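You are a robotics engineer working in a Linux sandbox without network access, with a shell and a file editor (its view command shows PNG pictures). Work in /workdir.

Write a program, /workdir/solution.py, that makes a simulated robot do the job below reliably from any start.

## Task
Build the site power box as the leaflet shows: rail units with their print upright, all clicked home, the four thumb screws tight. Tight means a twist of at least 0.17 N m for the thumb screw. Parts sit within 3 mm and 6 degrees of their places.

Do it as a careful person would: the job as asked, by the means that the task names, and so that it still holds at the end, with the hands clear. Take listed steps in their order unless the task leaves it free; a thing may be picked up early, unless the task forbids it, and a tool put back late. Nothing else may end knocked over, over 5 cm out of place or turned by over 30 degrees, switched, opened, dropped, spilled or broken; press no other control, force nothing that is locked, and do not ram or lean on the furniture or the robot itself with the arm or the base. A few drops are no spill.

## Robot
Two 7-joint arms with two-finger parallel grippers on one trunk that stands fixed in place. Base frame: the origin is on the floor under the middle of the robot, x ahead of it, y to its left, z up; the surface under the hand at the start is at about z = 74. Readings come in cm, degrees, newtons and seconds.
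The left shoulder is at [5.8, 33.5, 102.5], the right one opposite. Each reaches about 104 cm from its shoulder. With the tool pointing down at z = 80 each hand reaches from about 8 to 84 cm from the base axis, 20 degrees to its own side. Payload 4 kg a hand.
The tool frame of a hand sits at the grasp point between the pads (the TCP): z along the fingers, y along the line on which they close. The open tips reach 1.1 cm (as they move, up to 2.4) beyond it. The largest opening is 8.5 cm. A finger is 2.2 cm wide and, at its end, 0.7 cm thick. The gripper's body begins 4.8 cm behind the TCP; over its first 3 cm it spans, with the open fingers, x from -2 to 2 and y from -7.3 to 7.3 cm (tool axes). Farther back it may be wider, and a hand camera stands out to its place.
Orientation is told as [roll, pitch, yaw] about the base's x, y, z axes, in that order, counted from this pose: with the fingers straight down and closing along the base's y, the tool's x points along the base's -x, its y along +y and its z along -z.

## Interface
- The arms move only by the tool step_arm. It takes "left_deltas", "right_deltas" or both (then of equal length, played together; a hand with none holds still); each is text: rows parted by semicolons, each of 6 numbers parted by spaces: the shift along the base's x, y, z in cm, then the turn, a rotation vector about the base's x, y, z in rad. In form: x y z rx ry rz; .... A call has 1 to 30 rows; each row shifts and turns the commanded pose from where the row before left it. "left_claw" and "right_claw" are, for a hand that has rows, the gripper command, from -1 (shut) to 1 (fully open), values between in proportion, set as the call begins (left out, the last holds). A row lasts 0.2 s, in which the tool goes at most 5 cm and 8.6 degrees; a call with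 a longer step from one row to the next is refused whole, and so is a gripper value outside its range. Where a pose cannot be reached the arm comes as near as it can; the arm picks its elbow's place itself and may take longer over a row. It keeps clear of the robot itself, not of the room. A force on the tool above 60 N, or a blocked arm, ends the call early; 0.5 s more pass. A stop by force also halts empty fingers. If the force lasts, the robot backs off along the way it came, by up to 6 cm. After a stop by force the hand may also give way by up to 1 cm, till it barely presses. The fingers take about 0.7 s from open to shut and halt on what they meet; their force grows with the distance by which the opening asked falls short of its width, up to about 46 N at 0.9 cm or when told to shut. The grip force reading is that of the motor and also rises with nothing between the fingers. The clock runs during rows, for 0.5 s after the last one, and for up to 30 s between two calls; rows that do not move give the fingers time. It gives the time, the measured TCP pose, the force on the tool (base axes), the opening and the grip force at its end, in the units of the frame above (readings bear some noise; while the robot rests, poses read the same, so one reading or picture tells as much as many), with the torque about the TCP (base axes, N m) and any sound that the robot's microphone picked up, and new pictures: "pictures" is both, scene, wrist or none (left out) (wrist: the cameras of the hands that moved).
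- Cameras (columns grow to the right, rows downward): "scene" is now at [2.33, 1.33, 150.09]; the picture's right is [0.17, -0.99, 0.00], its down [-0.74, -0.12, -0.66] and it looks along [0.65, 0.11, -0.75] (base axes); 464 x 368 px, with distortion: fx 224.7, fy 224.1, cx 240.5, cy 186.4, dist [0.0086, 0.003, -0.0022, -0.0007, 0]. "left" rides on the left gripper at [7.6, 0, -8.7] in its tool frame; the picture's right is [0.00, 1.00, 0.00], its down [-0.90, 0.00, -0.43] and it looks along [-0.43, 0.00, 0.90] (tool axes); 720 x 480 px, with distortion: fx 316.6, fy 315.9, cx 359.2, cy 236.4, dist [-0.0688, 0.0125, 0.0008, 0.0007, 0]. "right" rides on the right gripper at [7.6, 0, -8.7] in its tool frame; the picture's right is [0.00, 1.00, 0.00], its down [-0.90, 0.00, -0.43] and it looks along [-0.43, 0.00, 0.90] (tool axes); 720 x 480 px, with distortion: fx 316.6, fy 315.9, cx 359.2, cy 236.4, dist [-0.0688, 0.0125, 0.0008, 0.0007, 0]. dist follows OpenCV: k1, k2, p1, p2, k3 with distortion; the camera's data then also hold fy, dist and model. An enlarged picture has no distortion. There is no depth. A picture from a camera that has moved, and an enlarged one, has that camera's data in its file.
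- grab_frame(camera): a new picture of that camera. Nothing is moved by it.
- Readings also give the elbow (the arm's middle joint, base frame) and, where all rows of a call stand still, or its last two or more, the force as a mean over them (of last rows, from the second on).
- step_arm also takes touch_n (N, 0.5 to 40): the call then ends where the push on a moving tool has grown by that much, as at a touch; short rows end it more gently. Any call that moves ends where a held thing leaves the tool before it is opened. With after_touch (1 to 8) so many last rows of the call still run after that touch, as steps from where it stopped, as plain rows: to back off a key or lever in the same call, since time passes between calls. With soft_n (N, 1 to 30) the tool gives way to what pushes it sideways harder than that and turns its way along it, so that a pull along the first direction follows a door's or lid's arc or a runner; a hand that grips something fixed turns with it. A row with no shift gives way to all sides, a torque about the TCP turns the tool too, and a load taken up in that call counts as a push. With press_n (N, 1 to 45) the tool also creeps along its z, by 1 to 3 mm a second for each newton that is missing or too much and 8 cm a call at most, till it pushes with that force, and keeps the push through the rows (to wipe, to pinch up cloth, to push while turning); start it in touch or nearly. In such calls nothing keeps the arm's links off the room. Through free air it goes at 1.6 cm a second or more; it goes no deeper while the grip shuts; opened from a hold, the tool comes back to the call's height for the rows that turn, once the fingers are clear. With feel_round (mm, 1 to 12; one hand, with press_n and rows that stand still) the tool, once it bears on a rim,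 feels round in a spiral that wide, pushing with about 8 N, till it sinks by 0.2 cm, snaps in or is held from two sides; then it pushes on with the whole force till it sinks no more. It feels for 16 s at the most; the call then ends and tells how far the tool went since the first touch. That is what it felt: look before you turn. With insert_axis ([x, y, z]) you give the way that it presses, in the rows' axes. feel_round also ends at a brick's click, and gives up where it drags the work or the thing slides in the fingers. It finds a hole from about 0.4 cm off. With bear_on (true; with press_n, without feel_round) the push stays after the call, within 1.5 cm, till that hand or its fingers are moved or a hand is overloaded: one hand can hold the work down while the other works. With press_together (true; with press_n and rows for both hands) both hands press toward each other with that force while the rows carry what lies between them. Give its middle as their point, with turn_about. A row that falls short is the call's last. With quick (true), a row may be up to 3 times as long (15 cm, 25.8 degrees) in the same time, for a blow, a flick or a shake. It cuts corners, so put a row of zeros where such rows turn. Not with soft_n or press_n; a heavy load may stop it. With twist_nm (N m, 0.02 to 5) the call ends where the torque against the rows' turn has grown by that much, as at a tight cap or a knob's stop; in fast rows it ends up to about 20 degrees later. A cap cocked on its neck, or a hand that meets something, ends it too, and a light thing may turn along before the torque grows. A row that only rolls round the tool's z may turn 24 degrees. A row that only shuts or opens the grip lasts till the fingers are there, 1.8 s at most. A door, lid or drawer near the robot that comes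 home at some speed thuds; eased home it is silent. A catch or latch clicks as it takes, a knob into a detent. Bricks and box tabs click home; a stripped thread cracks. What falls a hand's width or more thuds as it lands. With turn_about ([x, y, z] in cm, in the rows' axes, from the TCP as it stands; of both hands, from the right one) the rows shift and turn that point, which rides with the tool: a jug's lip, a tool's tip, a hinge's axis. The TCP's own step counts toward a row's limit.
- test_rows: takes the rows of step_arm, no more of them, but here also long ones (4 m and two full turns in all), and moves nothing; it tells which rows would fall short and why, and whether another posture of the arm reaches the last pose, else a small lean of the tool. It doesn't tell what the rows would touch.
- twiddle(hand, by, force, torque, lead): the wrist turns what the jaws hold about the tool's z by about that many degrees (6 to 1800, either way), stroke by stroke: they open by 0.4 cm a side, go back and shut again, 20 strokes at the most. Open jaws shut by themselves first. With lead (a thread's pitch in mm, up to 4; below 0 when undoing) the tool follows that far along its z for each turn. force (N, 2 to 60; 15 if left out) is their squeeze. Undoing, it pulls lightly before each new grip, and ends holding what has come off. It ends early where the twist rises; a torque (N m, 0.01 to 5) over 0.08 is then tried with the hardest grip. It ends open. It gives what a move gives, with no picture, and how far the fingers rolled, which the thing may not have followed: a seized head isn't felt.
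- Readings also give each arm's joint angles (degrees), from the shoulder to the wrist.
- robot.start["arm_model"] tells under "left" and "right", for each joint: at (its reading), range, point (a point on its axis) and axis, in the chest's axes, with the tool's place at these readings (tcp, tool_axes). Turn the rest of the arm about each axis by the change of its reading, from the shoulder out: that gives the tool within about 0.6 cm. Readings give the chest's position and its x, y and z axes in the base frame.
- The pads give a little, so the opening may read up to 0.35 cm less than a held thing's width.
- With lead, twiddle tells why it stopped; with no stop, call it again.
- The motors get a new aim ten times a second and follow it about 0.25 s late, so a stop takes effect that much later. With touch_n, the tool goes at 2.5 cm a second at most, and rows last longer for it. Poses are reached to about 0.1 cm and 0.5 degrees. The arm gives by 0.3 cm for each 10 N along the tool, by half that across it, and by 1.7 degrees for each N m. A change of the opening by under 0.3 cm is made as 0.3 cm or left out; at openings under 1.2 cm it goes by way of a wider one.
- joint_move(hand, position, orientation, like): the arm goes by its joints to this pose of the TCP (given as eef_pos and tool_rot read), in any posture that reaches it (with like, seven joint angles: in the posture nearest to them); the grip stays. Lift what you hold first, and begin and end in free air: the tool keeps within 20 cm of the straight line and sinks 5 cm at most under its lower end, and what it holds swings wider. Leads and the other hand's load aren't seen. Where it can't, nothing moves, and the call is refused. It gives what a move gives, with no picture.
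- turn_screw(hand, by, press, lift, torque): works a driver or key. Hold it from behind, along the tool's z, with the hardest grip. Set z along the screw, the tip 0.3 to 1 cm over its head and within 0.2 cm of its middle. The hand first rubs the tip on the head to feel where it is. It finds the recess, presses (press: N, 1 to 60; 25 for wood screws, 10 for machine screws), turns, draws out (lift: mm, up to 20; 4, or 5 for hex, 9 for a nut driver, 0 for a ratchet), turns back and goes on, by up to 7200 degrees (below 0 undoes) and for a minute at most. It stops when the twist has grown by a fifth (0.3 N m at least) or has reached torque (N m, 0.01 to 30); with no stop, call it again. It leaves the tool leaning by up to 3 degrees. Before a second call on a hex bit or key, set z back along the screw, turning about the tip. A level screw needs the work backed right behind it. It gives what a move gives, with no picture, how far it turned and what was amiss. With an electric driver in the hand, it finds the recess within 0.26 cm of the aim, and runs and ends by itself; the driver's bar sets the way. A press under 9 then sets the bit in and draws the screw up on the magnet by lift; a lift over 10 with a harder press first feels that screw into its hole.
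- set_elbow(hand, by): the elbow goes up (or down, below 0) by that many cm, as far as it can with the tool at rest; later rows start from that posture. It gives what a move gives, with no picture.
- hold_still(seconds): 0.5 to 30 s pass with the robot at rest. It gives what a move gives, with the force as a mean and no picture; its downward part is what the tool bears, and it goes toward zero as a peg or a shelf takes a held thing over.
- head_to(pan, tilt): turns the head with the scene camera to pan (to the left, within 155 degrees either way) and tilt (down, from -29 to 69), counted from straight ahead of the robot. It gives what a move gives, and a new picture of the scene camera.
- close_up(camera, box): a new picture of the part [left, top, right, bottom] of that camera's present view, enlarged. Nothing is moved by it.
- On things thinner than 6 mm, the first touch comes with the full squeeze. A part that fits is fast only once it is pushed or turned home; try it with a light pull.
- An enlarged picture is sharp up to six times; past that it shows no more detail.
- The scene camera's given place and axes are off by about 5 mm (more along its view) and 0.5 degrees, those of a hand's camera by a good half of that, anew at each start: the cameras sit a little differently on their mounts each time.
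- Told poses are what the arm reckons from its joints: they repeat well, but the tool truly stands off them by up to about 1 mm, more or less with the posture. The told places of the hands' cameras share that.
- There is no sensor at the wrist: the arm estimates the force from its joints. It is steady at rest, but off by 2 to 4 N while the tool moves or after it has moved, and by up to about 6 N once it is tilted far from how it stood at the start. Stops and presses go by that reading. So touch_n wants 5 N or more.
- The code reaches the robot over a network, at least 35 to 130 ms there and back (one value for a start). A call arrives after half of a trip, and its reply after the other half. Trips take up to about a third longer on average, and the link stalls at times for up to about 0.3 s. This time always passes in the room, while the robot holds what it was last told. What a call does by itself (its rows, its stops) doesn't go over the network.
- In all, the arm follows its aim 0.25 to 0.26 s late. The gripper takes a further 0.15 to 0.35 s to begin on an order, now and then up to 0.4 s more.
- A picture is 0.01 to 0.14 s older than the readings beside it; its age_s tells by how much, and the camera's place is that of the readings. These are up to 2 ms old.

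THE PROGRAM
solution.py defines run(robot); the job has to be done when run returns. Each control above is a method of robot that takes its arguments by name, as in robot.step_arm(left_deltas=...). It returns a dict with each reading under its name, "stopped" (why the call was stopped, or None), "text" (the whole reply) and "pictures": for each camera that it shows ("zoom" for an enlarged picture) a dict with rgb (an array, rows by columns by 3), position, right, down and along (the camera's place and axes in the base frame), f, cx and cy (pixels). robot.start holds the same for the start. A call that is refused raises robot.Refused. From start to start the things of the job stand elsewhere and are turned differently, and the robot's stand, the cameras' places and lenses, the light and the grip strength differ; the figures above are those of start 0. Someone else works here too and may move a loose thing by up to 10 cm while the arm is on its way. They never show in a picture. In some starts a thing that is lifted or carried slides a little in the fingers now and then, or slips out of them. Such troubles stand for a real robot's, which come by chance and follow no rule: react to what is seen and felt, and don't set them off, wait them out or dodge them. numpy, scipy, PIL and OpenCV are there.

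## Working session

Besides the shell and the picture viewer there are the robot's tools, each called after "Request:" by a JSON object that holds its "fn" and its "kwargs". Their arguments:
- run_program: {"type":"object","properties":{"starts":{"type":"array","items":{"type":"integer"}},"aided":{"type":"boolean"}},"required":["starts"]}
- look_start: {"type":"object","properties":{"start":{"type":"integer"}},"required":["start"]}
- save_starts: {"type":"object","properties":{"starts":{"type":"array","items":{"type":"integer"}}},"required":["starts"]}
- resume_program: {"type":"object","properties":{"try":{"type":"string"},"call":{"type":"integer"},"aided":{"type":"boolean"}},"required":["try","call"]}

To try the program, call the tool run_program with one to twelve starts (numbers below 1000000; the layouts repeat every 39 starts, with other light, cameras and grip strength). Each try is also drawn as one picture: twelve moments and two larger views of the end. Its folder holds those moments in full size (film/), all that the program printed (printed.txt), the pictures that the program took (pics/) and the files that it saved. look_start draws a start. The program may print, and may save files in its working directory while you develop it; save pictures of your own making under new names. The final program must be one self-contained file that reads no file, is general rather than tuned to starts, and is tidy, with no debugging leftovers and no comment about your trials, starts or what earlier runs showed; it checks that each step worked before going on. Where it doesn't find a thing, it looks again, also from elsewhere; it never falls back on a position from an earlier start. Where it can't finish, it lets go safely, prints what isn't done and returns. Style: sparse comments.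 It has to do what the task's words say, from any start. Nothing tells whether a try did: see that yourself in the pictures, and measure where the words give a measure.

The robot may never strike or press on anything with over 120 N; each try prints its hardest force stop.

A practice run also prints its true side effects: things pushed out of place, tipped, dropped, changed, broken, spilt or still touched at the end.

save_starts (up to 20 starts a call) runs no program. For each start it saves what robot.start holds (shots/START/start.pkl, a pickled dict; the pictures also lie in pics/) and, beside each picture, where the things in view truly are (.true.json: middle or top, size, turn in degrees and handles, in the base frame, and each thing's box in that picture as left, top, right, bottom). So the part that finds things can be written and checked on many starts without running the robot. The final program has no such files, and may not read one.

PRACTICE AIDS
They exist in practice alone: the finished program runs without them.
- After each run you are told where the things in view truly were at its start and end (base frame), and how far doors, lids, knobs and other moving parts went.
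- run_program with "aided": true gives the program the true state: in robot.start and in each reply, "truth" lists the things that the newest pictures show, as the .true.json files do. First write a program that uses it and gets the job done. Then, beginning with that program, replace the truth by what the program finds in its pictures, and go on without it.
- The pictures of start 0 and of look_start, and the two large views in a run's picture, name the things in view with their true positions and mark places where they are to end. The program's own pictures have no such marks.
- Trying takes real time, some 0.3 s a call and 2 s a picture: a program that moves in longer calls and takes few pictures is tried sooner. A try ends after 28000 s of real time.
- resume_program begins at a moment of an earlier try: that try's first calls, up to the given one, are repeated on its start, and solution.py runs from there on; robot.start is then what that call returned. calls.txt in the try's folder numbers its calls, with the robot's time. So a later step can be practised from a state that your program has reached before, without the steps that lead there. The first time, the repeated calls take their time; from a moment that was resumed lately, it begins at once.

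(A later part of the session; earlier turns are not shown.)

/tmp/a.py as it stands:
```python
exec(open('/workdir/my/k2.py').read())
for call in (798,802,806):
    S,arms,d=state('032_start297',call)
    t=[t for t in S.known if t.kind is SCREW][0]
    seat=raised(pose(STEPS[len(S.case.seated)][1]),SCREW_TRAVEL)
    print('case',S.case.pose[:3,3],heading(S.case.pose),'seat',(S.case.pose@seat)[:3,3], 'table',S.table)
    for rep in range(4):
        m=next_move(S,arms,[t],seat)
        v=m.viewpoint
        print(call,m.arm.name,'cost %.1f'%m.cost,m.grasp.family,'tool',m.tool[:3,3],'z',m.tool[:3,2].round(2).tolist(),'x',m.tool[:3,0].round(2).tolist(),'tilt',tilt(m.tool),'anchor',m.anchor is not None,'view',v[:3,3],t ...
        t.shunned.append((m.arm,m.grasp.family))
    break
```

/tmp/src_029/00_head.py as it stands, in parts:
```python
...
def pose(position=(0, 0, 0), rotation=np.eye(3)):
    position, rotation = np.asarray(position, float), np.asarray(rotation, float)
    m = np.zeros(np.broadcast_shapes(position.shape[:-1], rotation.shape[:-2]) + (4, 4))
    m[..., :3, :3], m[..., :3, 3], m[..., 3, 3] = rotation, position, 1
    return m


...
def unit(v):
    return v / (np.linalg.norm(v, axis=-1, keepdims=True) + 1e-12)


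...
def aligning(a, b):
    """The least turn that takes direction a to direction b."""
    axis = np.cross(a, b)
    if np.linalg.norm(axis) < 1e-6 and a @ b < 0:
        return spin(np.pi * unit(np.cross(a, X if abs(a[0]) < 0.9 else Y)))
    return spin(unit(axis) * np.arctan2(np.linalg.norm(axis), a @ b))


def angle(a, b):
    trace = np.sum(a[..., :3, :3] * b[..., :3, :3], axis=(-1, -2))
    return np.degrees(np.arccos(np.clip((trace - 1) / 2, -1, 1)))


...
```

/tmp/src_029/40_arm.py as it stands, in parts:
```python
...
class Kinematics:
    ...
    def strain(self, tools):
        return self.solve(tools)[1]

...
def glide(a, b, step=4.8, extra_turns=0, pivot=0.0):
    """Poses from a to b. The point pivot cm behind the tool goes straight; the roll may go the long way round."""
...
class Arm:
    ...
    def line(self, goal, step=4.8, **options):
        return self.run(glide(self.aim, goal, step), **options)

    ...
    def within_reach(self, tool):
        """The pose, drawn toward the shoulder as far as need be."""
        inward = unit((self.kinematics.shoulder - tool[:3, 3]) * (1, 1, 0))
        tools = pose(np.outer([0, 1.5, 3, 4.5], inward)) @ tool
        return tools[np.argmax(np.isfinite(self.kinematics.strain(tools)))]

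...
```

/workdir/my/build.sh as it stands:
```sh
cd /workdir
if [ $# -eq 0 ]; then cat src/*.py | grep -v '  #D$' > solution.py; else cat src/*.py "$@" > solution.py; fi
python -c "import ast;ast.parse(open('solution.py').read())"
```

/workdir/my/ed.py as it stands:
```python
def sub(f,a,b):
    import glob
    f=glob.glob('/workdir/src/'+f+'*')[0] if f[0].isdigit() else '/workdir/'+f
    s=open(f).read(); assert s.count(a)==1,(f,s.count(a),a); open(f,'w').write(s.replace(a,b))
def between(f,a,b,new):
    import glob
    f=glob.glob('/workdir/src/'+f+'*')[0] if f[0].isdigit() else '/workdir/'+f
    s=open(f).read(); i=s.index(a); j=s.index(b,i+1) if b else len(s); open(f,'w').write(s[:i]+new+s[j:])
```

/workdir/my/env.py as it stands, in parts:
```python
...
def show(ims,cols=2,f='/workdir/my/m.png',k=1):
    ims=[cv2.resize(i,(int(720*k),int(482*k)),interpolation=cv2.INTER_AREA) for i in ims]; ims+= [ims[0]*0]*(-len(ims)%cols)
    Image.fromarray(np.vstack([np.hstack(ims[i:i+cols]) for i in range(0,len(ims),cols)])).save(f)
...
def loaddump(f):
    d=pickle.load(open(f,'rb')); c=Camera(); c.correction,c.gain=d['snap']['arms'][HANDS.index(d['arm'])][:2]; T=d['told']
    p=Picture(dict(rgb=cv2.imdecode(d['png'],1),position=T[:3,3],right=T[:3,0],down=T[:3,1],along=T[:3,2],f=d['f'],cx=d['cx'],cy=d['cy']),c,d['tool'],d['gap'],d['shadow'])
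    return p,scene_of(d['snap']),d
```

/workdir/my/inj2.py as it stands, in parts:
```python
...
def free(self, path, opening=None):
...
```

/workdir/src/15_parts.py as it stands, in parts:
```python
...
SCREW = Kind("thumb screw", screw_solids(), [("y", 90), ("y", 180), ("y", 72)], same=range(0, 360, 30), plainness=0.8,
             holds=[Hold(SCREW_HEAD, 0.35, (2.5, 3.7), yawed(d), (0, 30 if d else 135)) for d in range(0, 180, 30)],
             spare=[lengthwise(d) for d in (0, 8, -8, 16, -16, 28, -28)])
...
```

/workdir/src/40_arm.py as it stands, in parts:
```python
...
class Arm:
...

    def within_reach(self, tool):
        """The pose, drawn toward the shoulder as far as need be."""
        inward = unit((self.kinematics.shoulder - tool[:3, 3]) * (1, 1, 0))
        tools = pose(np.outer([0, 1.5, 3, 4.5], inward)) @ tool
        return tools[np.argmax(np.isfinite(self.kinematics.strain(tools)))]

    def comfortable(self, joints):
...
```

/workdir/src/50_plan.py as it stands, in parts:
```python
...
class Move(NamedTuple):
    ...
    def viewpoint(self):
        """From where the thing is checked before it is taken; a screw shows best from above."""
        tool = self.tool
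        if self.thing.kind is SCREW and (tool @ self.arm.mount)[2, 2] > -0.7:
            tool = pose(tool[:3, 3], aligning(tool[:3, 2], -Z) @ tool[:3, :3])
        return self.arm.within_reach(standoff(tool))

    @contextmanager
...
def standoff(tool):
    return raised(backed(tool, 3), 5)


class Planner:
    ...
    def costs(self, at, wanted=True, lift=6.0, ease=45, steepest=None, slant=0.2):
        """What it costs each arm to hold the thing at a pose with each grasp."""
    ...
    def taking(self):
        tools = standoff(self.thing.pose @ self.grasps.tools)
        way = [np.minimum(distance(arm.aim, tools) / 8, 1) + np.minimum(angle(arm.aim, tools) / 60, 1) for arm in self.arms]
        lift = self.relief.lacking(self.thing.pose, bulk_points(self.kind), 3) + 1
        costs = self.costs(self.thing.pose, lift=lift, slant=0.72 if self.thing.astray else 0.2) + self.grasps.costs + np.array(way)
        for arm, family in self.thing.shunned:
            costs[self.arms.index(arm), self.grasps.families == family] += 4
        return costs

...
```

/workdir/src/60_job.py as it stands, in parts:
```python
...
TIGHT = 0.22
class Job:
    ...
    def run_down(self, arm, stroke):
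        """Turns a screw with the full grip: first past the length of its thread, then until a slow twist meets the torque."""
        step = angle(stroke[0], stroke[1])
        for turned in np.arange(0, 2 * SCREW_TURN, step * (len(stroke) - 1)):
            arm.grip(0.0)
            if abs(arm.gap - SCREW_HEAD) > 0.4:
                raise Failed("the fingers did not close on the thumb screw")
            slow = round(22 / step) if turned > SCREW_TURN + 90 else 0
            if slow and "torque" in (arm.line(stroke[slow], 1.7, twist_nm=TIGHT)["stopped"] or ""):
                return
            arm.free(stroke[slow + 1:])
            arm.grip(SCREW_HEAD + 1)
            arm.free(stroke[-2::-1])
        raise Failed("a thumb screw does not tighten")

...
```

View /workdir/my/m.png

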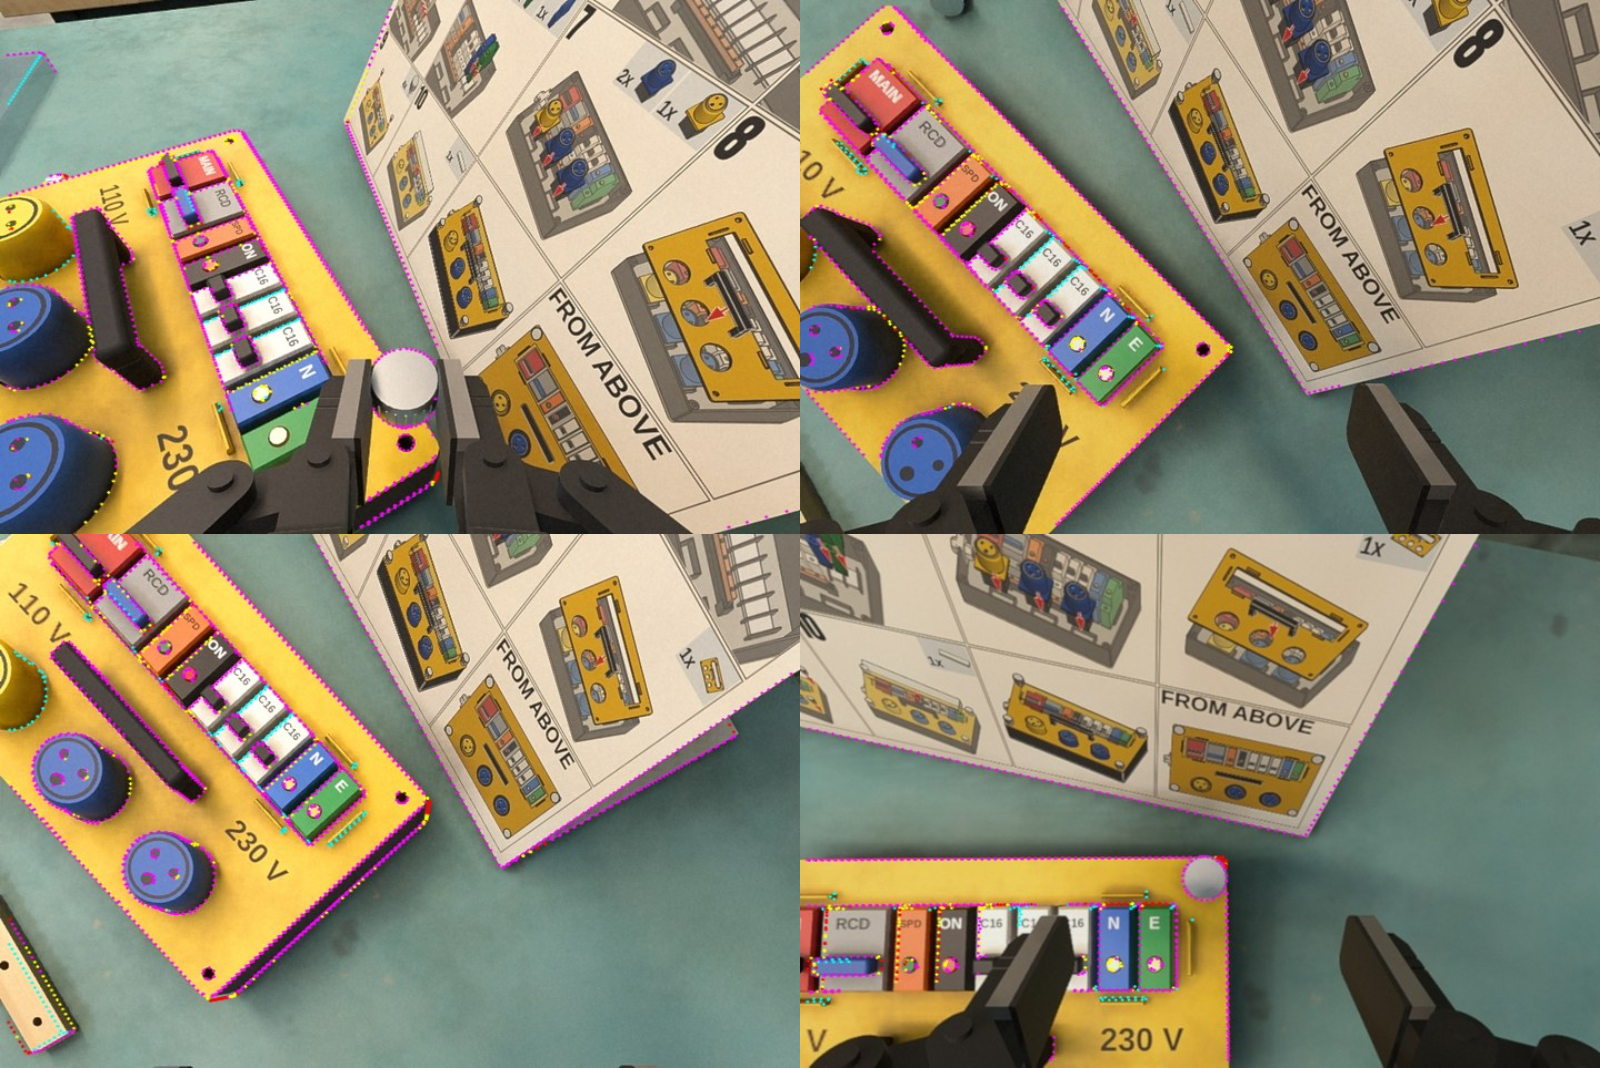

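```bash
cd /workdir; cat > /tmp/e.py <<'E'
from ed import *
sub('40','''    def within_reach(self, tool):
        """The pose, drawn toward the shoulder as far as need be."""
        inward = unit((self.kinematics.shoulder - tool[:3, 3]) * (1, 1, 0))
        tools = pose(np.outer([0, 1.5, 3, 4.5], inward)) @ tool
        return tools[np.argmax(np.isfinite(self.kinematics.strain(tools)))]
''','''    def within_reach(self, *tools):
        """The first of the poses that can be reached, drawn toward the shoulder as far as need be."""
        inward = unit((self.kinematics.shoulder - tools[0][:3, 3]) * (1, 1, 0))
        tools = np.concatenate([pose(np.outer([0, 1.5, 3, 4.5], inward)) @ tool for tool in tools])
        return tools[np.argmax(np.isfinite(self.kinematics.strain(tools)))]
''')
sub('50','''        tool = self.tool
        if self.thing.kind is SCREW and (tool @ self.arm.mount)[2, 2] > -0.7:
            tool = pose(tool[:3, 3], aligning(tool[:3, 2], -Z) @ tool[:3, :3])
        return self.arm.within_reach(standoff(tool))
''','''        tool = best = self.tool
        if self.thing.kind is SCREW and (tool @ self.arm.mount)[2, 2] > -0.7:
            best = pose(tool[:3, 3], aligning(tool[:3, 2], -Z) @ tool[:3, :3])
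        return self.arm.within_reach(*map(standoff, [best, *glide(best, tool)]))
''')
sub('50','''        for arm, family in self.thing.shunned:
            costs[self.arms.index(arm), self.grasps.families == family] += 4
''','''        for (arm, family), failures in Counter(self.thing.shunned).items():
            costs[self.arms.index(arm), self.grasps.families == family] += 4 * failures ** 2
''')
sub('60','''first past the length of its thread, then until a slow twist meets the torque."""
        step = angle(stroke[0], stroke[1])
''','''first past the length of its thread, then until two slow twists in a row meet the torque."""
        step, met = angle(stroke[0], stroke[1]), 0
''')
sub('60','''            if slow and "torque" in (arm.line(stroke[slow], 1.7, twist_nm=TIGHT)["stopped"] or ""):
                return
            arm.free(stroke[slow + 1:])
''','''            met = met + 1 if slow and "torque" in (arm.line(stroke[slow], 1.7, twist_nm=TIGHT)["stopped"] or "") else 0
            if met == 2:
                return
            arm.free(glide(arm.aim, stroke[slow]) * met + stroke[slow + 1:])
''')
E
PYTHONPATH=/workdir/my python /tmp/e.py; cat src/00_head.py; grep -n "shunned" src/*.py; python /tmp/a.py
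```

```text
"""Builds the site power box. Lengths are in cm, angles in degrees, poses are 4x4 matrices."""
import copy
import itertools
from contextlib import contextmanager, suppress
from functools import cached_property, lru_cache
from typing import NamedTuple

import cv2
import numpy as np
from scipy.ndimage import gaussian_filter1d
from scipy.spatial import ConvexHull
from scipy.spatial.transform import Rotation

X, Y, Z = np.eye(3)
DOWN = np.diag([-1.0, 1.0, -1.0])
TABLE_Z = 74.0
TABLE_HALF = np.array([35.0, 65.0])
HANDS = ("left", "right")
WIDEST = 8.52


class Failed(Exception):
    """A step did not work; the caller may look again and retry."""


# ---------------------------------------------------------------- poses

def turn(axis, degrees):
    a = np.radians(np.asarray(degrees, float))
    i, j = {"x": (1, 2), "y": (2, 0), "z": (0, 1)}[axis]
    m = np.zeros(a.shape + (3, 3))
    m[..., 3 - i - j, 3 - i - j] = 1
    m[..., i, i] = m[..., j, j] = np.cos(a)
    m[..., j, i] = np.sin(a)
    m[..., i, j] = -np.sin(a)
    return m


def pose(position=(0, 0, 0), rotation=np.eye(3)):
    position, rotation = np.asarray(position, float), np.asarray(rotation, float)
    m = np.zeros(np.broadcast_shapes(position.shape[:-1], rotation.shape[:-2]) + (4, 4))
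    m[..., :3, :3], m[..., :3, 3], m[..., 3, 3] = rotation, position, 1
    return m


def yawed(degrees):
    return pose(rotation=turn("z", degrees))


def inv(m):
    return np.linalg.inv(m)


def apply(m, points):
    offset = m[..., None, :3, 3] if m.ndim > 2 else m[:3, 3]
    return np.asarray(points, float) @ np.swapaxes(m[..., :3, :3], -1, -2) + offset


def raised(m, by):
    return pose(np.multiply.outer(by, Z)) @ m


def backed(m, by):
    return m @ pose(np.multiply.outer(by, -Z))


def unit(v):
    return v / (np.linalg.norm(v, axis=-1, keepdims=True) + 1e-12)


def rotvec(rotation):
    return Rotation.from_matrix(rotation).as_rotvec()


def spin(vector):
    return Rotation.from_rotvec(vector).as_matrix()


def twist(six):
    return pose(six[:3], spin(six[3:]))


def aligning(a, b):
    """The least turn that takes direction a to direction b."""
    axis = np.cross(a, b)
    if np.linalg.norm(axis) < 1e-6 and a @ b < 0:
        return spin(np.pi * unit(np.cross(a, X if abs(a[0]) < 0.9 else Y)))
    return spin(unit(axis) * np.arctan2(np.linalg.norm(axis), a @ b))


def angle(a, b):
    trace = np.sum(a[..., :3, :3] * b[..., :3, :3], axis=(-1, -2))
    return np.degrees(np.arccos(np.clip((trace - 1) / 2, -1, 1)))


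def distance(a, b):
    return np.linalg.norm(a[..., :3, 3] - b[..., :3, 3], axis=-1)


def heading(m):
    return np.degrees(np.arctan2(m[..., 1, 0], m[..., 0, 0]))


def grid(*axes):
    return np.stack(np.meshgrid(*axes, indexing="ij"), -1).reshape(-1, len(axes))


def spaced(low, high, step):
    return np.linspace(low, high, int(np.ceil((high - low) / step - 1e-6)) + 1)


src/15_parts.py:212:        self.astray, self.trust, self.handled, self.shunned = False, 1, 0, []
src/50_plan.py:34:    def shunned_on_failure(self):
src/50_plan.py:39:                self.thing.shunned.append((self.arm, self.grasp.family))
src/50_plan.py:84:        for (arm, family), failures in Counter(self.thing.shunned).items():
src/60_job.py:153:            with move.shunned_on_failure():
src/60_job.py:381:                thing.shunned = []
src/60_job.py:400:        with move.shunned_on_failure():
case [55.3  0.  74. ] -89.85754237837793 seat [63.3 13.4 79. ] table [64.1  0.1]Traceback (most recent call last):
  File "/tmp/a.py", line 8, in <module>
    m=next_move(S,arms,[t],seat)
  File "<string>", line 1849, in next_move
  File "<string>", line 1843, in choices
  File "<string>", line 1805, in move
  File "<string>", line 1700, in direct
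    val = self.func(instance)
  File "<string>", line 1682, in taking
NameError: name 'Counter' is not defined
```

```bash
cd /workdir; sed -i 's/^from contextlib import contextmanager, suppress$/from collections import Counter\nfrom contextlib import contextmanager, suppress/' src/00_head.py; python /tmp/a.py; bash my/build.sh my/dbg.py my/e1.py; cat my/e1.py
```

```text
case [55.3  0.  74. ] -89.85754237837793 seat [63.3 13.4 79. ] table [64.1  0.1]
798 right cost 5.7 524 tool [71.   6.5 77.2] z [0.05, 0.5, -0.87] x [-0.09, -0.86, -0.5] tilt 30.000000000000004 anchor True view [68.4  4.6 85.2] 7.500000000030081 (array([  28.4,   68.5,    0. ,   25.2,   -6.2,   82.1, -123.8]), array(2.7)) (array([  20.8,   69.4,   -0. ,   45.6,  -32.9,   55.2, -100. ]), array(0.))
798 right cost 9.7 524 tool [71.   6.5 77.2] z [0.05, 0.5, -0.87] x [-0.09, -0.86, -0.5] tilt 30.000000000000004 anchor True view [68.4  4.6 85.2] 7.500000000030081 (array([  28.4,   68.5,    0. ,   25.2,   -6.2,   82.1, -123.8]), array(2.7)) (array([  20.8,   69.4,   -0. ,   45.6,  -32.9,   55.2, -100. ]), array(0.))
798 right cost 21.7 524 tool [71.   6.5 77.2] z [0.05, 0.5, -0.87] x [-0.09, -0.86, -0.5] tilt 30.000000000000004 anchor True view [68.4  4.6 85.2] 7.500000000030081 (array([  28.4,   68.5,    0. ,   25.2,   -6.2,   82.1, -123.8]), array(2.7)) (array([  20.8,   69.4,   -0. ,   45.6,  -32.9,   55.2, -100. ]), array(0.))
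798 left cost 7.5 176 tool [71.2  7.9 76.9] z [-0.03, -0.26, -0.97] x [0.1, 0.96, -0.26] tilt 14.999999999999996 anchor False view [71.3  8.7 84.8] 14.999999999999996 (array([ 13.9,  62.9,   0. ,  39.9, -15.4,  75.6, -94.2]), array(0.2)) (array([ 14.5,  67.9,   0. ,  43.7, -16.1,  67. , -92.4]), array(0.))
_run = run
def run(robot):
    guarded(lambda: _run(robot))
    job = JOB[0]
    def f():
        c = job.scene.case
        if c.pose is not None:
            p = job.overlook(c.centre, 30); draw(p, job.scene.known, 'end.jpg'); cv2.imwrite('end_raw.jpg', p.rgb[..., ::-1])
        job.park(job.active)
    guarded(f)
```

Request:
{"fn": "run_program", "kwargs": {"starts": [328,333,334,336,337,338,340,343], "aided": false}}

```text
start 328: the program ran to its end; ended at 1649 s after 790 calls; force stops 0; side effects: none; picture: runs/033_start328/film.png
truly, at the start (base frame, cm): power box case middle [59.0, 23.1, 76.7], turned 68.0 degrees; copper busbar middle [35.3, 11.2, 75.4], turned -83.0 degrees; cable gland middle [34.2, 26.4, 75.7], turned -126.0 degrees; power box cover middle [61.8, 57.8, 76.2], turned 35.0 degrees; main switch middle [63.9, -19.3, 75.8], turned -165.0 degrees; earth leakage trip middle [57.1, 1.2, 75.8], turned 92.0 degrees; surge arrester middle [52.3, -24.0, 74.9], turned 172.0 degrees; supply lamp middle [43.2, -21.0, 74.9], turned 174.0 degrees; circuit breaker middle [48.9, -5.5, 74.9], turned -96.0 degrees; circuit breaker middle [50.5, -10.2, 77.4], turned -90.0 degrees; circuit breaker middle [52.2, -37.1, 74.9], turned 6.0 degrees; neutral block middle [34.1, -10.4, 74.9], turned -56.0 degrees; earth block middle [68.2, -6.2, 74.9], turned -106.0 degrees; yellow site outlet middle [39.3, -1.8, 76.6], turned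 -173.0 degrees; blue site outlet middle [77.1, -22.7, 76.6], turned -152.0 degrees; blue site outlet middle [35.7, -27.8, 76.6], turned 53.0 degrees
truly, at the end (base frame, cm): power box case middle [58.9, 23.3, 76.7], turned 68.0 degrees; copper busbar middle [59.6, 22.9, 76.0], turned -112.0 degrees; cable gland middle [53.6, 10.0, 77.7], turned -112.0 degrees; power box cover middle [58.8, 23.3, 81.0], turned 68.0 degrees; main switch middle [51.3, 15.9, 78.0], turned 68.0 degrees; earth leakage trip middle [52.9, 19.6, 78.0], turned 68.0 degrees; surge arrester middle [54.0, 22.4, 77.6], turned 68.0 degrees; supply lamp middle [54.8, 24.5, 77.6], turned 68.0 degrees; circuit breaker middle [56.5, 28.6, 78.0], turned 68.0 degrees; circuit breaker middle [55.7, 26.5, 78.0], turned 68.0 degrees; circuit breaker middle [57.3, 30.6, 78.0], turned 67.0 degrees; neutral block middle [58.2, 32.6, 77.6], turned 68.0 degrees; earth block middle [59.0, 34.7, 77.6], turned 68.0 degrees; yellow site outlet middle [61.0, 14.2, 78.5], turned 68.0 degrees; blue site outlet middle [63.9, 21.2, 78.5], turned 68.0 degrees; blue site outlet middle [66.8, 28.3, 78.5], turned 68.0 degrees
The power box is built.
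calls 787 cpu 212 real 2633
calls 790 cpu 212 real 2639

start 333: the program ran to its end; ended at 1865 s after 857 calls; force stops 0; side effects: none; picture: runs/033_start333/film.png
truly, at the start (base frame, cm): power box case middle [58.5, -6.4, 76.7], turned 88.0 degrees; copper busbar middle [30.4, -19.7, 75.4], turned -77.0 degrees; cable gland middle [43.3, 2.0, 75.7], turned 0.0 degrees; power box cover middle [53.5, 28.8, 76.2], turned -98.0 degrees; main switch middle [55.0, -25.5, 77.4], turned -92.0 degrees; earth leakage trip middle [54.3, -33.3, 75.8], turned -83.0 degrees; surge arrester middle [49.8, -41.8, 74.9], turned 159.0 degrees; supply lamp middle [48.4, -54.8, 74.9], turned -5.0 degrees; circuit breaker middle [65.2, -30.2, 74.9], turned 35.0 degrees; circuit breaker middle [42.2, -34.6, 74.9], turned 42.0 degrees; circuit breaker middle [59.1, -53.9, 74.9], turned 121.0 degrees; neutral block middle [74.8, -36.5, 74.9], turned 97.0 degrees; earth block middle [30.9, -57.3, 74.9], turned 15.0 degrees; yellow site outlet middle [31.0, -4.5, 76.6], turned -79.0 degrees; blue site outlet middle [31.3, -39.3, 76.6], turned 18.0 degrees; blue site outlet middle [39.6, -54.6, 76.6], turned 47.0 degrees
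truly, at the end (base frame, cm): power box case middle [58.7, -6.4, 76.7], turned 88.0 degrees; copper busbar middle [59.4, -6.3, 76.0], turned -92.0 degrees; cable gland middle [58.2, -20.7, 77.7], turned 88.0 degrees; power box cover middle [58.7, -6.4, 81.0], turned 88.0 degrees; main switch middle [54.2, -15.9, 78.0], turned 88.0 degrees; earth leakage trip middle [54.3, -11.9, 78.0], turned 88.0 degrees; surge arrester middle [54.4, -8.8, 77.6], turned 88.0 degrees; supply lamp middle [54.5, -6.6, 77.6], turned 88.0 degrees; circuit breaker middle [54.6, -4.4, 78.0], turned 88.0 degrees; circuit breaker middle [54.6, -2.2, 78.0], turned 88.0 degrees; circuit breaker middle [54.7, 0.0, 78.0], turned 88.0 degrees; neutral block middle [54.8, 2.2, 77.6], turned 88.0 degrees; earth block middle [54.9, 4.4, 77.6], turned 88.0 degrees; yellow site outlet middle [63.8, -14.2, 78.5], turned 88.0 degrees; blue site outlet middle [64.4, 1.0, 78.5], turned 88.0 degrees; blue site outlet middle [64.1, -6.6, 78.5], turned 88.0 degrees
The power box is built.
calls 854 cpu 287 real 2826
calls 857 cpu 288 real 2832

start 334: the program ran to its end; ended at 1870 s after 901 calls; force stops 0; side effects: none; picture: runs/033_start334/film.png
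truly, at the start (base frame, cm): power box case middle [53.4, -1.1, 76.7], turned -86.0 degrees; copper busbar middle [35.6, -6.5, 75.4], turned -90.0 degrees; cable gland middle [34.4, -25.0, 75.7], turned -48.0 degrees; power box cover middle [65.8, 33.3, 76.2], turned -95.0 degrees; main switch middle [69.2, -22.8, 77.4], turned -85.0 degrees; earth leakage trip middle [71.6, -56.4, 75.8], turned 72.0 degrees; surge arrester middle [74.3, -35.7, 74.9], turned 11.0 degrees; supply lamp middle [66.7, -40.0, 74.9], turned -123.0 degrees; circuit breaker middle [55.3, -22.1, 77.4], turned -99.0 degrees; circuit breaker middle [70.3, -13.3, 74.9], turned 128.0 degrees; circuit breaker middle [53.0, -36.9, 74.9], turned -59.0 degrees; neutral block middle [34.8, -34.6, 74.9], turned -87.0 degrees; earth block middle [48.8, -55.6, 74.9], turned 163.0 degrees; yellow site outlet middle [42.8, -26.6, 76.6], turned 96.0 degrees; blue site outlet middle [37.2, -51.1, 76.6], turned 23.0 degrees; blue site outlet middle [41.1, -42.1, 76.6], turned 8.0 degrees
truly, at the end (base frame, cm): power box case middle [53.5, -1.0, 76.7], turned -86.0 degrees; copper busbar middle [52.8, -1.0, 76.0], turned 94.0 degrees; cable gland middle [52.6, 13.2, 77.7], turned 94.0 degrees; power box cover middle [53.6, -1.0, 81.0], turned -86.0 degrees; main switch middle [57.0, 8.9, 78.0], turned -86.0 degrees; earth leakage trip middle [57.3, 5.0, 78.0], turned -86.0 degrees; surge arrester middle [57.5, 1.9, 77.6], turned -86.0 degrees; supply lamp middle [57.7, -0.3, 77.6], turned -86.0 degrees; circuit breaker middle [57.8, -2.5, 78.0], turned -86.0 degrees; circuit breaker middle [58.1, -6.9, 78.0], turned -86.0 degrees; circuit breaker middle [58.0, -4.7, 78.0], turned -86.0 degrees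; neutral block middle [58.3, -9.1, 77.6], turned -86.0 degrees; earth block middle [58.4, -11.3, 77.6], turned -86.0 degrees; yellow site outlet middle [47.6, 6.2, 78.5], turned -86.0 degrees; blue site outlet middle [48.6, -9.0, 78.5], turned -86.0 degrees; blue site outlet middle [48.1, -1.4, 78.5], turned -86.0 degrees
The power box is built.
calls 898 cpu 307 real 2932
calls 901 cpu 307 real 2938

start 336: the program ran to its end; ended at 731 s after 355 calls; force stops 0; side effects: none; picture: runs/033_start336/film.png
truly, at the start (base frame, cm): power box case middle [55.0, 0.0, 76.7], turned -90.0 degrees; copper busbar middle [35.2, 0.4, 75.4], turned -89.0 degrees; cable gland middle [39.9, 8.4, 75.7], turned 138.0 degrees; power box cover middle [58.5, 31.0, 76.2], turned -90.0 degrees; main switch middle [53.6, -49.2, 75.8], turned -88.0 degrees; earth leakage trip middle [63.3, -26.1, 75.8], turned -171.0 degrees; surge arrester middle [68.5, -37.1, 74.9], turned 110.0 degrees; supply lamp middle [52.2, -22.1, 74.9], turned -77.0 degrees; circuit breaker middle [53.8, -32.6, 74.9], turned 13.0 degrees; circuit breaker middle [32.4, -38.1, 74.9], turned 3.0 degrees; circuit breaker middle [69.8, -10.5, 74.9], turned 2.0 degrees; neutral block middle [65.8, -50.2, 74.9], turned -155.0 degrees; earth block middle [45.8, -42.5, 74.9], turned -1.0 degrees; yellow site outlet middle [39.1, -14.4, 76.6], turned 41.0 degrees; blue site outlet middle [41.4, -27.5, 76.6], turned 53.0 degrees; blue site outlet middle [36.4, -50.2, 76.6], turned -118.0 degrees
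truly, at the end (base frame, cm): power box case middle [55.0, 0.0, 76.7], turned -90.0 degrees; copper busbar middle [35.2, 0.4, 75.4], turned -89.0 degrees; cable gland middle [39.9, 8.4, 75.7], turned 138.0 degrees; power box cover middle [58.5, 31.0, 76.2], turned -90.0 degrees; main switch middle [53.6, -49.2, 75.8], turned -88.0 degrees; earth leakage trip middle [63.3, -26.1, 75.8], turned -171.0 degrees; surge arrester middle [68.5, -37.1, 74.9], turned 110.0 degrees; supply lamp middle [52.2, -22.1, 74.9], turned -77.0 degrees; circuit breaker middle [53.8, -32.6, 74.9], turned 13.0 degrees; circuit breaker middle [32.4, -38.1, 74.9], turned 3.0 degrees; circuit breaker middle [69.8, -10.5, 74.9], turned 2.0 degrees; neutral block middle [65.8, -50.2, 74.9], turned -155.0 degrees; earth block middle [45.8, -42.5, 74.9], turned -1.0 degrees; yellow site outlet middle [39.1, -14.4, 76.6], turned 41.0 degrees; blue site outlet middle [41.4, -27.5, 76.6], turned 53.0 degrees; blue site outlet middle [36.4, -50.2, 76.6], turned -118.0 degrees
Stopped: the case is not to be seen.
Not done: cable gland not fitted, busbar not fitted, main switch not fitted, earth leakage trip not fitted, surge arrester not fitted, supply lamp not fitted, circuit breaker not fitted, circuit breaker not fitted, circuit breaker not fitted, neutral block not fitted, earth block not fitted, yellow outlet not fitted, blue outlet not fitted, blue outlet not fitted, cover not fitted, thumb screw not tight, thumb screw not tight, thumb screw not tight, thumb screw not tight, window not fitted
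calls 354 cpu 394 real 1246
calls 355 cpu 394 real 1247

start 337: the program ran to its end; ended at 1700 s after 827 calls; force stops 0; side effects: none; picture: runs/033_start337/film.png
truly, at the start (base frame, cm): power box case middle [55.0, 5.0, 76.7], turned -90.0 degrees; copper busbar middle [36.1, 5.3, 75.4], turned -98.0 degrees; cable gland middle [48.0, 24.4, 75.7], turned -110.0 degrees; power box cover middle [54.3, 48.2, 76.2], turned 89.0 degrees; main switch middle [71.4, -13.9, 75.8], turned 61.0 degrees; earth leakage trip middle [73.1, -26.0, 75.8], turned -106.0 degrees; surge arrester middle [54.8, -48.9, 74.9], turned 173.0 degrees; supply lamp middle [54.7, -16.2, 74.9], turned -164.0 degrees; circuit breaker middle [75.6, -39.8, 74.9], turned -16.0 degrees; circuit breaker middle [35.7, -43.7, 74.9], turned -166.0 degrees; circuit breaker middle [36.9, -16.6, 74.9], turned 70.0 degrees; neutral block middle [32.6, -30.0, 74.9], turned -169.0 degrees; earth block middle [50.2, -34.1, 74.9], turned 179.0 degrees; yellow site outlet middle [45.4, -44.0, 76.6], turned -79.0 degrees; blue site outlet middle [47.0, -23.8, 76.6], turned -100.0 degrees; blue site outlet middle [61.6, -29.5, 76.6], turned 178.0 degrees
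truly, at the end (base frame, cm): power box case middle [55.3, 5.1, 76.7], turned -90.0 degrees; copper busbar middle [54.5, 5.0, 76.0], turned 90.0 degrees; cable gland middle [55.3, 19.4, 77.7], turned -90.0 degrees; power box cover middle [55.3, 5.0, 81.0], turned -90.0 degrees; main switch middle [59.4, 14.8, 78.0], turned -90.0 degrees; earth leakage trip middle [59.4, 10.8, 78.0], turned -90.0 degrees; surge arrester middle [59.4, 7.7, 77.6], turned -90.0 degrees; supply lamp middle [59.5, 5.5, 77.6], turned -90.0 degrees; circuit breaker middle [59.5, 1.1, 78.0], turned -90.0 degrees; circuit breaker middle [59.5, -1.1, 78.0], turned -90.0 degrees; circuit breaker middle [59.5, 3.3, 78.0], turned -90.0 degrees; neutral block middle [59.5, -3.3, 77.6], turned -90.0 degrees; earth block middle [59.5, -5.5, 77.6], turned -90.0 degrees; yellow site outlet middle [49.8, 12.7, 78.5], turned -90.0 degrees; blue site outlet middle [49.9, 5.1, 78.5], turned -90.0 degrees; blue site outlet middle [49.9, -2.5, 78.5], turned -90.0 degrees
The power box is built.
calls 824 cpu 236 real 2745
calls 827 cpu 237 real 2751

start 338: the program ran to its end; ended at 1782 s after 871 calls; force stops 0; side effects: none; picture: runs/033_start338/film.png
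truly, at the start (base frame, cm): power box case middle [54.5, 5.4, 76.7], turned -89.0 degrees; copper busbar middle [33.1, 11.4, 75.4], turned -76.0 degrees; cable gland middle [39.2, 20.3, 75.7], turned -1.0 degrees; power box cover middle [65.3, 48.1, 76.2], turned -171.0 degrees; main switch middle [65.5, -17.4, 77.4], turned -82.0 degrees; earth leakage trip middle [62.0, -23.0, 77.4], turned -90.0 degrees; surge arrester middle [53.4, -43.2, 74.9], turned 11.0 degrees; supply lamp middle [64.6, -30.0, 74.9], turned 17.0 degrees; circuit breaker middle [70.0, -2.3, 74.9], turned 145.0 degrees; circuit breaker middle [35.9, -1.3, 74.9], turned 10.0 degrees; circuit breaker middle [45.0, -30.8, 74.9], turned -71.0 degrees; neutral block middle [68.8, -40.1, 74.9], turned -96.0 degrees; earth block middle [71.2, -30.8, 74.9], turned -163.0 degrees; yellow site outlet middle [51.8, -15.2, 76.6], turned -99.0 degrees; blue site outlet middle [33.3, -28.8, 76.6], turned -85.0 degrees; blue site outlet middle [42.7, -44.1, 76.6], turned -119.0 degrees
truly, at the end (base frame, cm): power box case middle [54.7, 5.5, 76.7], turned -89.0 degrees; copper busbar middle [54.0, 5.5, 76.0], turned 91.0 degrees; cable gland middle [54.5, 19.8, 77.7], turned -89.0 degrees; power box cover middle [54.7, 5.5, 81.0], turned -89.0 degrees; main switch middle [58.7, 15.2, 78.0], turned -89.0 degrees; earth leakage trip middle [58.8, 11.2, 78.0], turned -89.0 degrees; surge arrester middle [58.8, 8.1, 77.6], turned -90.0 degrees; supply lamp middle [58.8, 5.9, 77.6], turned -89.0 degrees; circuit breaker middle [58.9, -0.7, 78.0], turned -89.0 degrees; circuit breaker middle [58.9, 1.5, 78.0], turned -89.0 degrees; circuit breaker middle [58.9, 3.7, 78.0], turned -89.0 degrees;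 neutral block middle [59.0, -2.9, 77.6], turned -89.0 degrees; earth block middle [59.0, -5.1, 77.6], turned -89.0 degrees; yellow site outlet middle [49.2, 13.0, 78.5], turned -89.0 degrees; blue site outlet middle [49.3, 5.4, 78.5], turned -89.0 degrees; blue site outlet middle [49.4, -2.2, 78.5], turned -89.0 degrees
The power box is built.
calls 864 cpu 273 real 2835
calls 867 cpu 274 real 2841

start 340: the program ran to its end; ended at 1693 s after 824 calls; force stops 0; side effects: none; picture: runs/033_start340/film.png
truly, at the start (base frame, cm): power box case middle [49.7, 17.0, 76.7], turned -90.0 degrees; copper busbar middle [31.0, 11.9, 75.4], turned -81.0 degrees; cable gland middle [30.4, 30.3, 75.7], turned 101.0 degrees; power box cover middle [65.8, 54.7, 76.2], turned 166.0 degrees; main switch middle [65.4, 0.6, 75.8], turned -42.0 degrees; earth leakage trip middle [31.7, -3.7, 75.8], turned -81.0 degrees; surge arrester middle [64.8, -12.8, 74.9], turned -80.0 degrees; supply lamp middle [64.5, -24.2, 74.9], turned 129.0 degrees; circuit breaker middle [48.6, -1.8, 77.4], turned -64.0 degrees; circuit breaker middle [43.4, -12.0, 74.9], turned 90.0 degrees; circuit breaker middle [77.7, -12.3, 74.9], turned 171.0 degrees; neutral block middle [52.3, -22.3, 74.9], turned -161.0 degrees; earth block middle [38.4, -24.2, 74.9], turned 3.0 degrees; yellow site outlet middle [51.9, -35.3, 76.6], turned 67.0 degrees; blue site outlet middle [29.7, -33.4, 76.6], turned 178.0 degrees; blue site outlet middle [30.3, -21.9, 76.6], turned 109.0 degrees
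truly, at the end (base frame, cm): power box case middle [49.8, 17.3, 76.7], turned -90.0 degrees; copper busbar middle [49.2, 17.2, 76.0], turned 90.0 degrees; cable gland middle [50.0, 31.6, 77.7], turned 90.0 degrees; power box cover middle [49.9, 17.3, 81.0], turned -90.0 degrees; main switch middle [54.1, 26.9, 78.0], turned -91.0 degrees; earth leakage trip middle [54.1, 22.9, 78.0], turned -90.0 degrees; surge arrester middle [54.1, 19.8, 77.6], turned -91.0 degrees; supply lamp middle [54.0, 17.6, 77.6], turned -91.0 degrees; circuit breaker middle [54.0, 15.4, 78.0], turned -90.0 degrees; circuit breaker middle [54.0, 11.0, 78.0], turned -90.0 degrees; circuit breaker middle [54.0, 13.2, 78.0], turned -90.0 degrees; neutral block middle [54.0, 8.8, 77.6], turned -90.0 degrees; earth block middle [54.0, 6.6, 77.6], turned -90.0 degrees; yellow site outlet middle [44.5, 24.9, 78.5], turned -91.0 degrees; blue site outlet middle [44.4, 17.3, 78.5], turned -90.0 degrees; blue site outlet middle [44.4, 9.7, 78.5], turned -91.0 degrees
The power box is built.
calls 821 cpu 226 real 2731
calls 824 cpu 226 real 2736

start 343: the program ran to its end; ended at 2070 s after 910 calls; force stops 0; side effects: none; picture: runs/033_start343/film.png
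truly, at the start (base frame, cm): power box case middle [65.0, 10.0, 76.7], turned -90.0 degrees; copper busbar middle [43.5, 15.2, 75.4], turned 78.0 degrees; cable gland middle [42.7, 44.2, 75.7], turned 6.0 degrees; power box cover middle [69.3, 46.6, 76.2], turned 67.0 degrees; main switch middle [80.3, 4.7, 75.8], turned -163.0 degrees; earth leakage trip middle [80.8, -29.6, 75.8], turned -161.0 degrees; surge arrester middle [70.5, -41.9, 74.9], turned -144.0 degrees; supply lamp middle [58.4, -29.8, 74.9], turned 81.0 degrees; circuit breaker middle [79.4, 17.5, 74.9], turned 150.0 degrees; circuit breaker middle [59.4, -38.4, 74.9], turned -8.0 degrees; circuit breaker middle [48.5, -28.1, 74.9], turned -7.0 degrees; neutral block middle [69.3, -27.9, 74.9], turned 20.0 degrees; earth block middle [64.0, -14.7, 74.9], turned -1.0 degrees; yellow site outlet middle [49.4, -8.2, 76.6], turned 157.0 degrees; blue site outlet middle [44.5, -18.2, 76.6], turned 8.0 degrees; blue site outlet middle [76.9, -17.3, 76.6], turned -112.0 degrees
truly, at the end (base frame, cm): power box case middle [65.0, 9.9, 76.7], turned -90.0 degrees; copper busbar middle [64.3, 10.0, 76.0], turned -90.0 degrees; cable gland middle [65.1, 24.2, 77.7], turned -90.0 degrees; power box cover middle [65.0, 9.9, 81.0], turned -90.0 degrees; main switch middle [69.3, 19.6, 78.0], turned -90.0 degrees; earth leakage trip middle [69.2, 15.6, 78.0], turned -90.0 degrees; surge arrester middle [69.2, 12.5, 77.6], turned -90.0 degrees; supply lamp middle [69.2, 10.3, 77.6], turned -90.0 degrees; circuit breaker middle [69.2, 3.7, 78.0], turned -90.0 degrees; circuit breaker middle [69.2, 5.9, 78.0], turned -90.0 degrees; circuit breaker middle [69.2, 8.1, 78.0], turned -90.0 degrees; neutral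 block middle [69.2, 1.5, 77.6], turned -90.0 degrees; earth block middle [69.2, -0.7, 77.6], turned -90.0 degrees; yellow site outlet middle [59.6, 17.6, 78.5], turned -90.0 degrees; blue site outlet middle [59.6, 2.4, 78.5], turned -90.0 degrees; blue site outlet middle [59.6, 10.0, 78.5], turned -90.0 degrees
The power box is built.
calls 907 cpu 303 real 3052
calls 910 cpu 303 real 3058
```

```bash
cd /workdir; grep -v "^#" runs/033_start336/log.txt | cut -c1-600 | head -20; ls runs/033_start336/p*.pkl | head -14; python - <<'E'
exec(open('/workdir/my/env.py').read())
fs=sorted(glob.glob('runs/033_start336/p*.pkl'))[:12]
show([loaddump(f)[0].rgb for f in fs],4,k=.62)
E
```

```text
NOTE search@31 case:- cable:- busba:- circu:0.88[ 54 -33  75] thumb:0.59[ 33 -24  75] thumb:-
NOTE search@31 case:- cable:- busba:- thumb:0.55[60 -7 75]
NOTE search@35 case:- cable:0.75[40  8 76] busba:0.94[35  0 75]
NOTE lost@45 thumb 0.29
NOTE search@45 case:- thumb:0.72[32  6 75]
SURVEY lost ['case'] leafle 0.79o [86  1 87]; screw  0.93o [41 -2 75]; cable  0.82o [40  8 76]; busbar 0.64o [35  0 75]; main s 0.66o [ 54 -49  76]; earth  0.96o [ 63 -26  76]; surge  0.86o [ 69 -37  75]; supply 0.94o [ 52 -22  75]; circui 0.87o [ 32 -38  75]; circui 0.87o [ 70 -11  75]; circui 0.88o [ 54 -33  75]; neutra 0.93o [ 66 -50  75]; earth  0.87 [ 46 -43  75]; yellow 0.87 [ 39 -15  77]; blue o 0.97 [ 41 -28  77]; blue o 0.82 [ 36 -50  77]; cover 0.91o [59 31 76]; thumb  0.42o [60 -1 75]; thumb  0.55o [60 -3 75]; thumb  0.74o [ 33 -24  75]; thumb  0.74o [32  6 75]; window 0.73o [40 28 
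 cam [0.92 0.95 0.99] [ 0.2  -0.36 -0.4 ] [-0.2 -0.1  0. ]
 cam [1.07 1.1  1.15] [ 0.39  0.27 -0.4 ] [-0.3  0.1 -0.2]
== cable gland at call 100 cpu 196 real 578
NOTE lost@139 thumb 0.32
NOTE search@139 case:- thumb:0.56[59 -6 75]
FAILED the case is not to be seen 
== cable gland at call 149 cpu 233 real 704
FAILED the case is not to be seen 
== cable gland at call 199 cpu 269 real 825
FAILED the case is not to be seen 
== cable gland at call 250 cpu 311 real 963
FAILED the case is not to be seen 
== cable gland at call 301 cpu 353 real 1100
FAILED the case is not to be seen 
runs/033_start336/p006.pkl
runs/033_start336/p008.pkl
runs/033_start336/p010.pkl
runs/033_start336/p012.pkl
runs/033_start336/p014.pkl
runs/033_start336/p016.pkl
runs/033_start336/p019.pkl
runs/033_start336/p021.pkl
runs/033_start336/p023.pkl
runs/033_start336/p025.pkl
runs/033_start336/p027.pkl
runs/033_start336/p029.pkl
runs/033_start336/p031.pkl
runs/033_start336/p033.pkl
```

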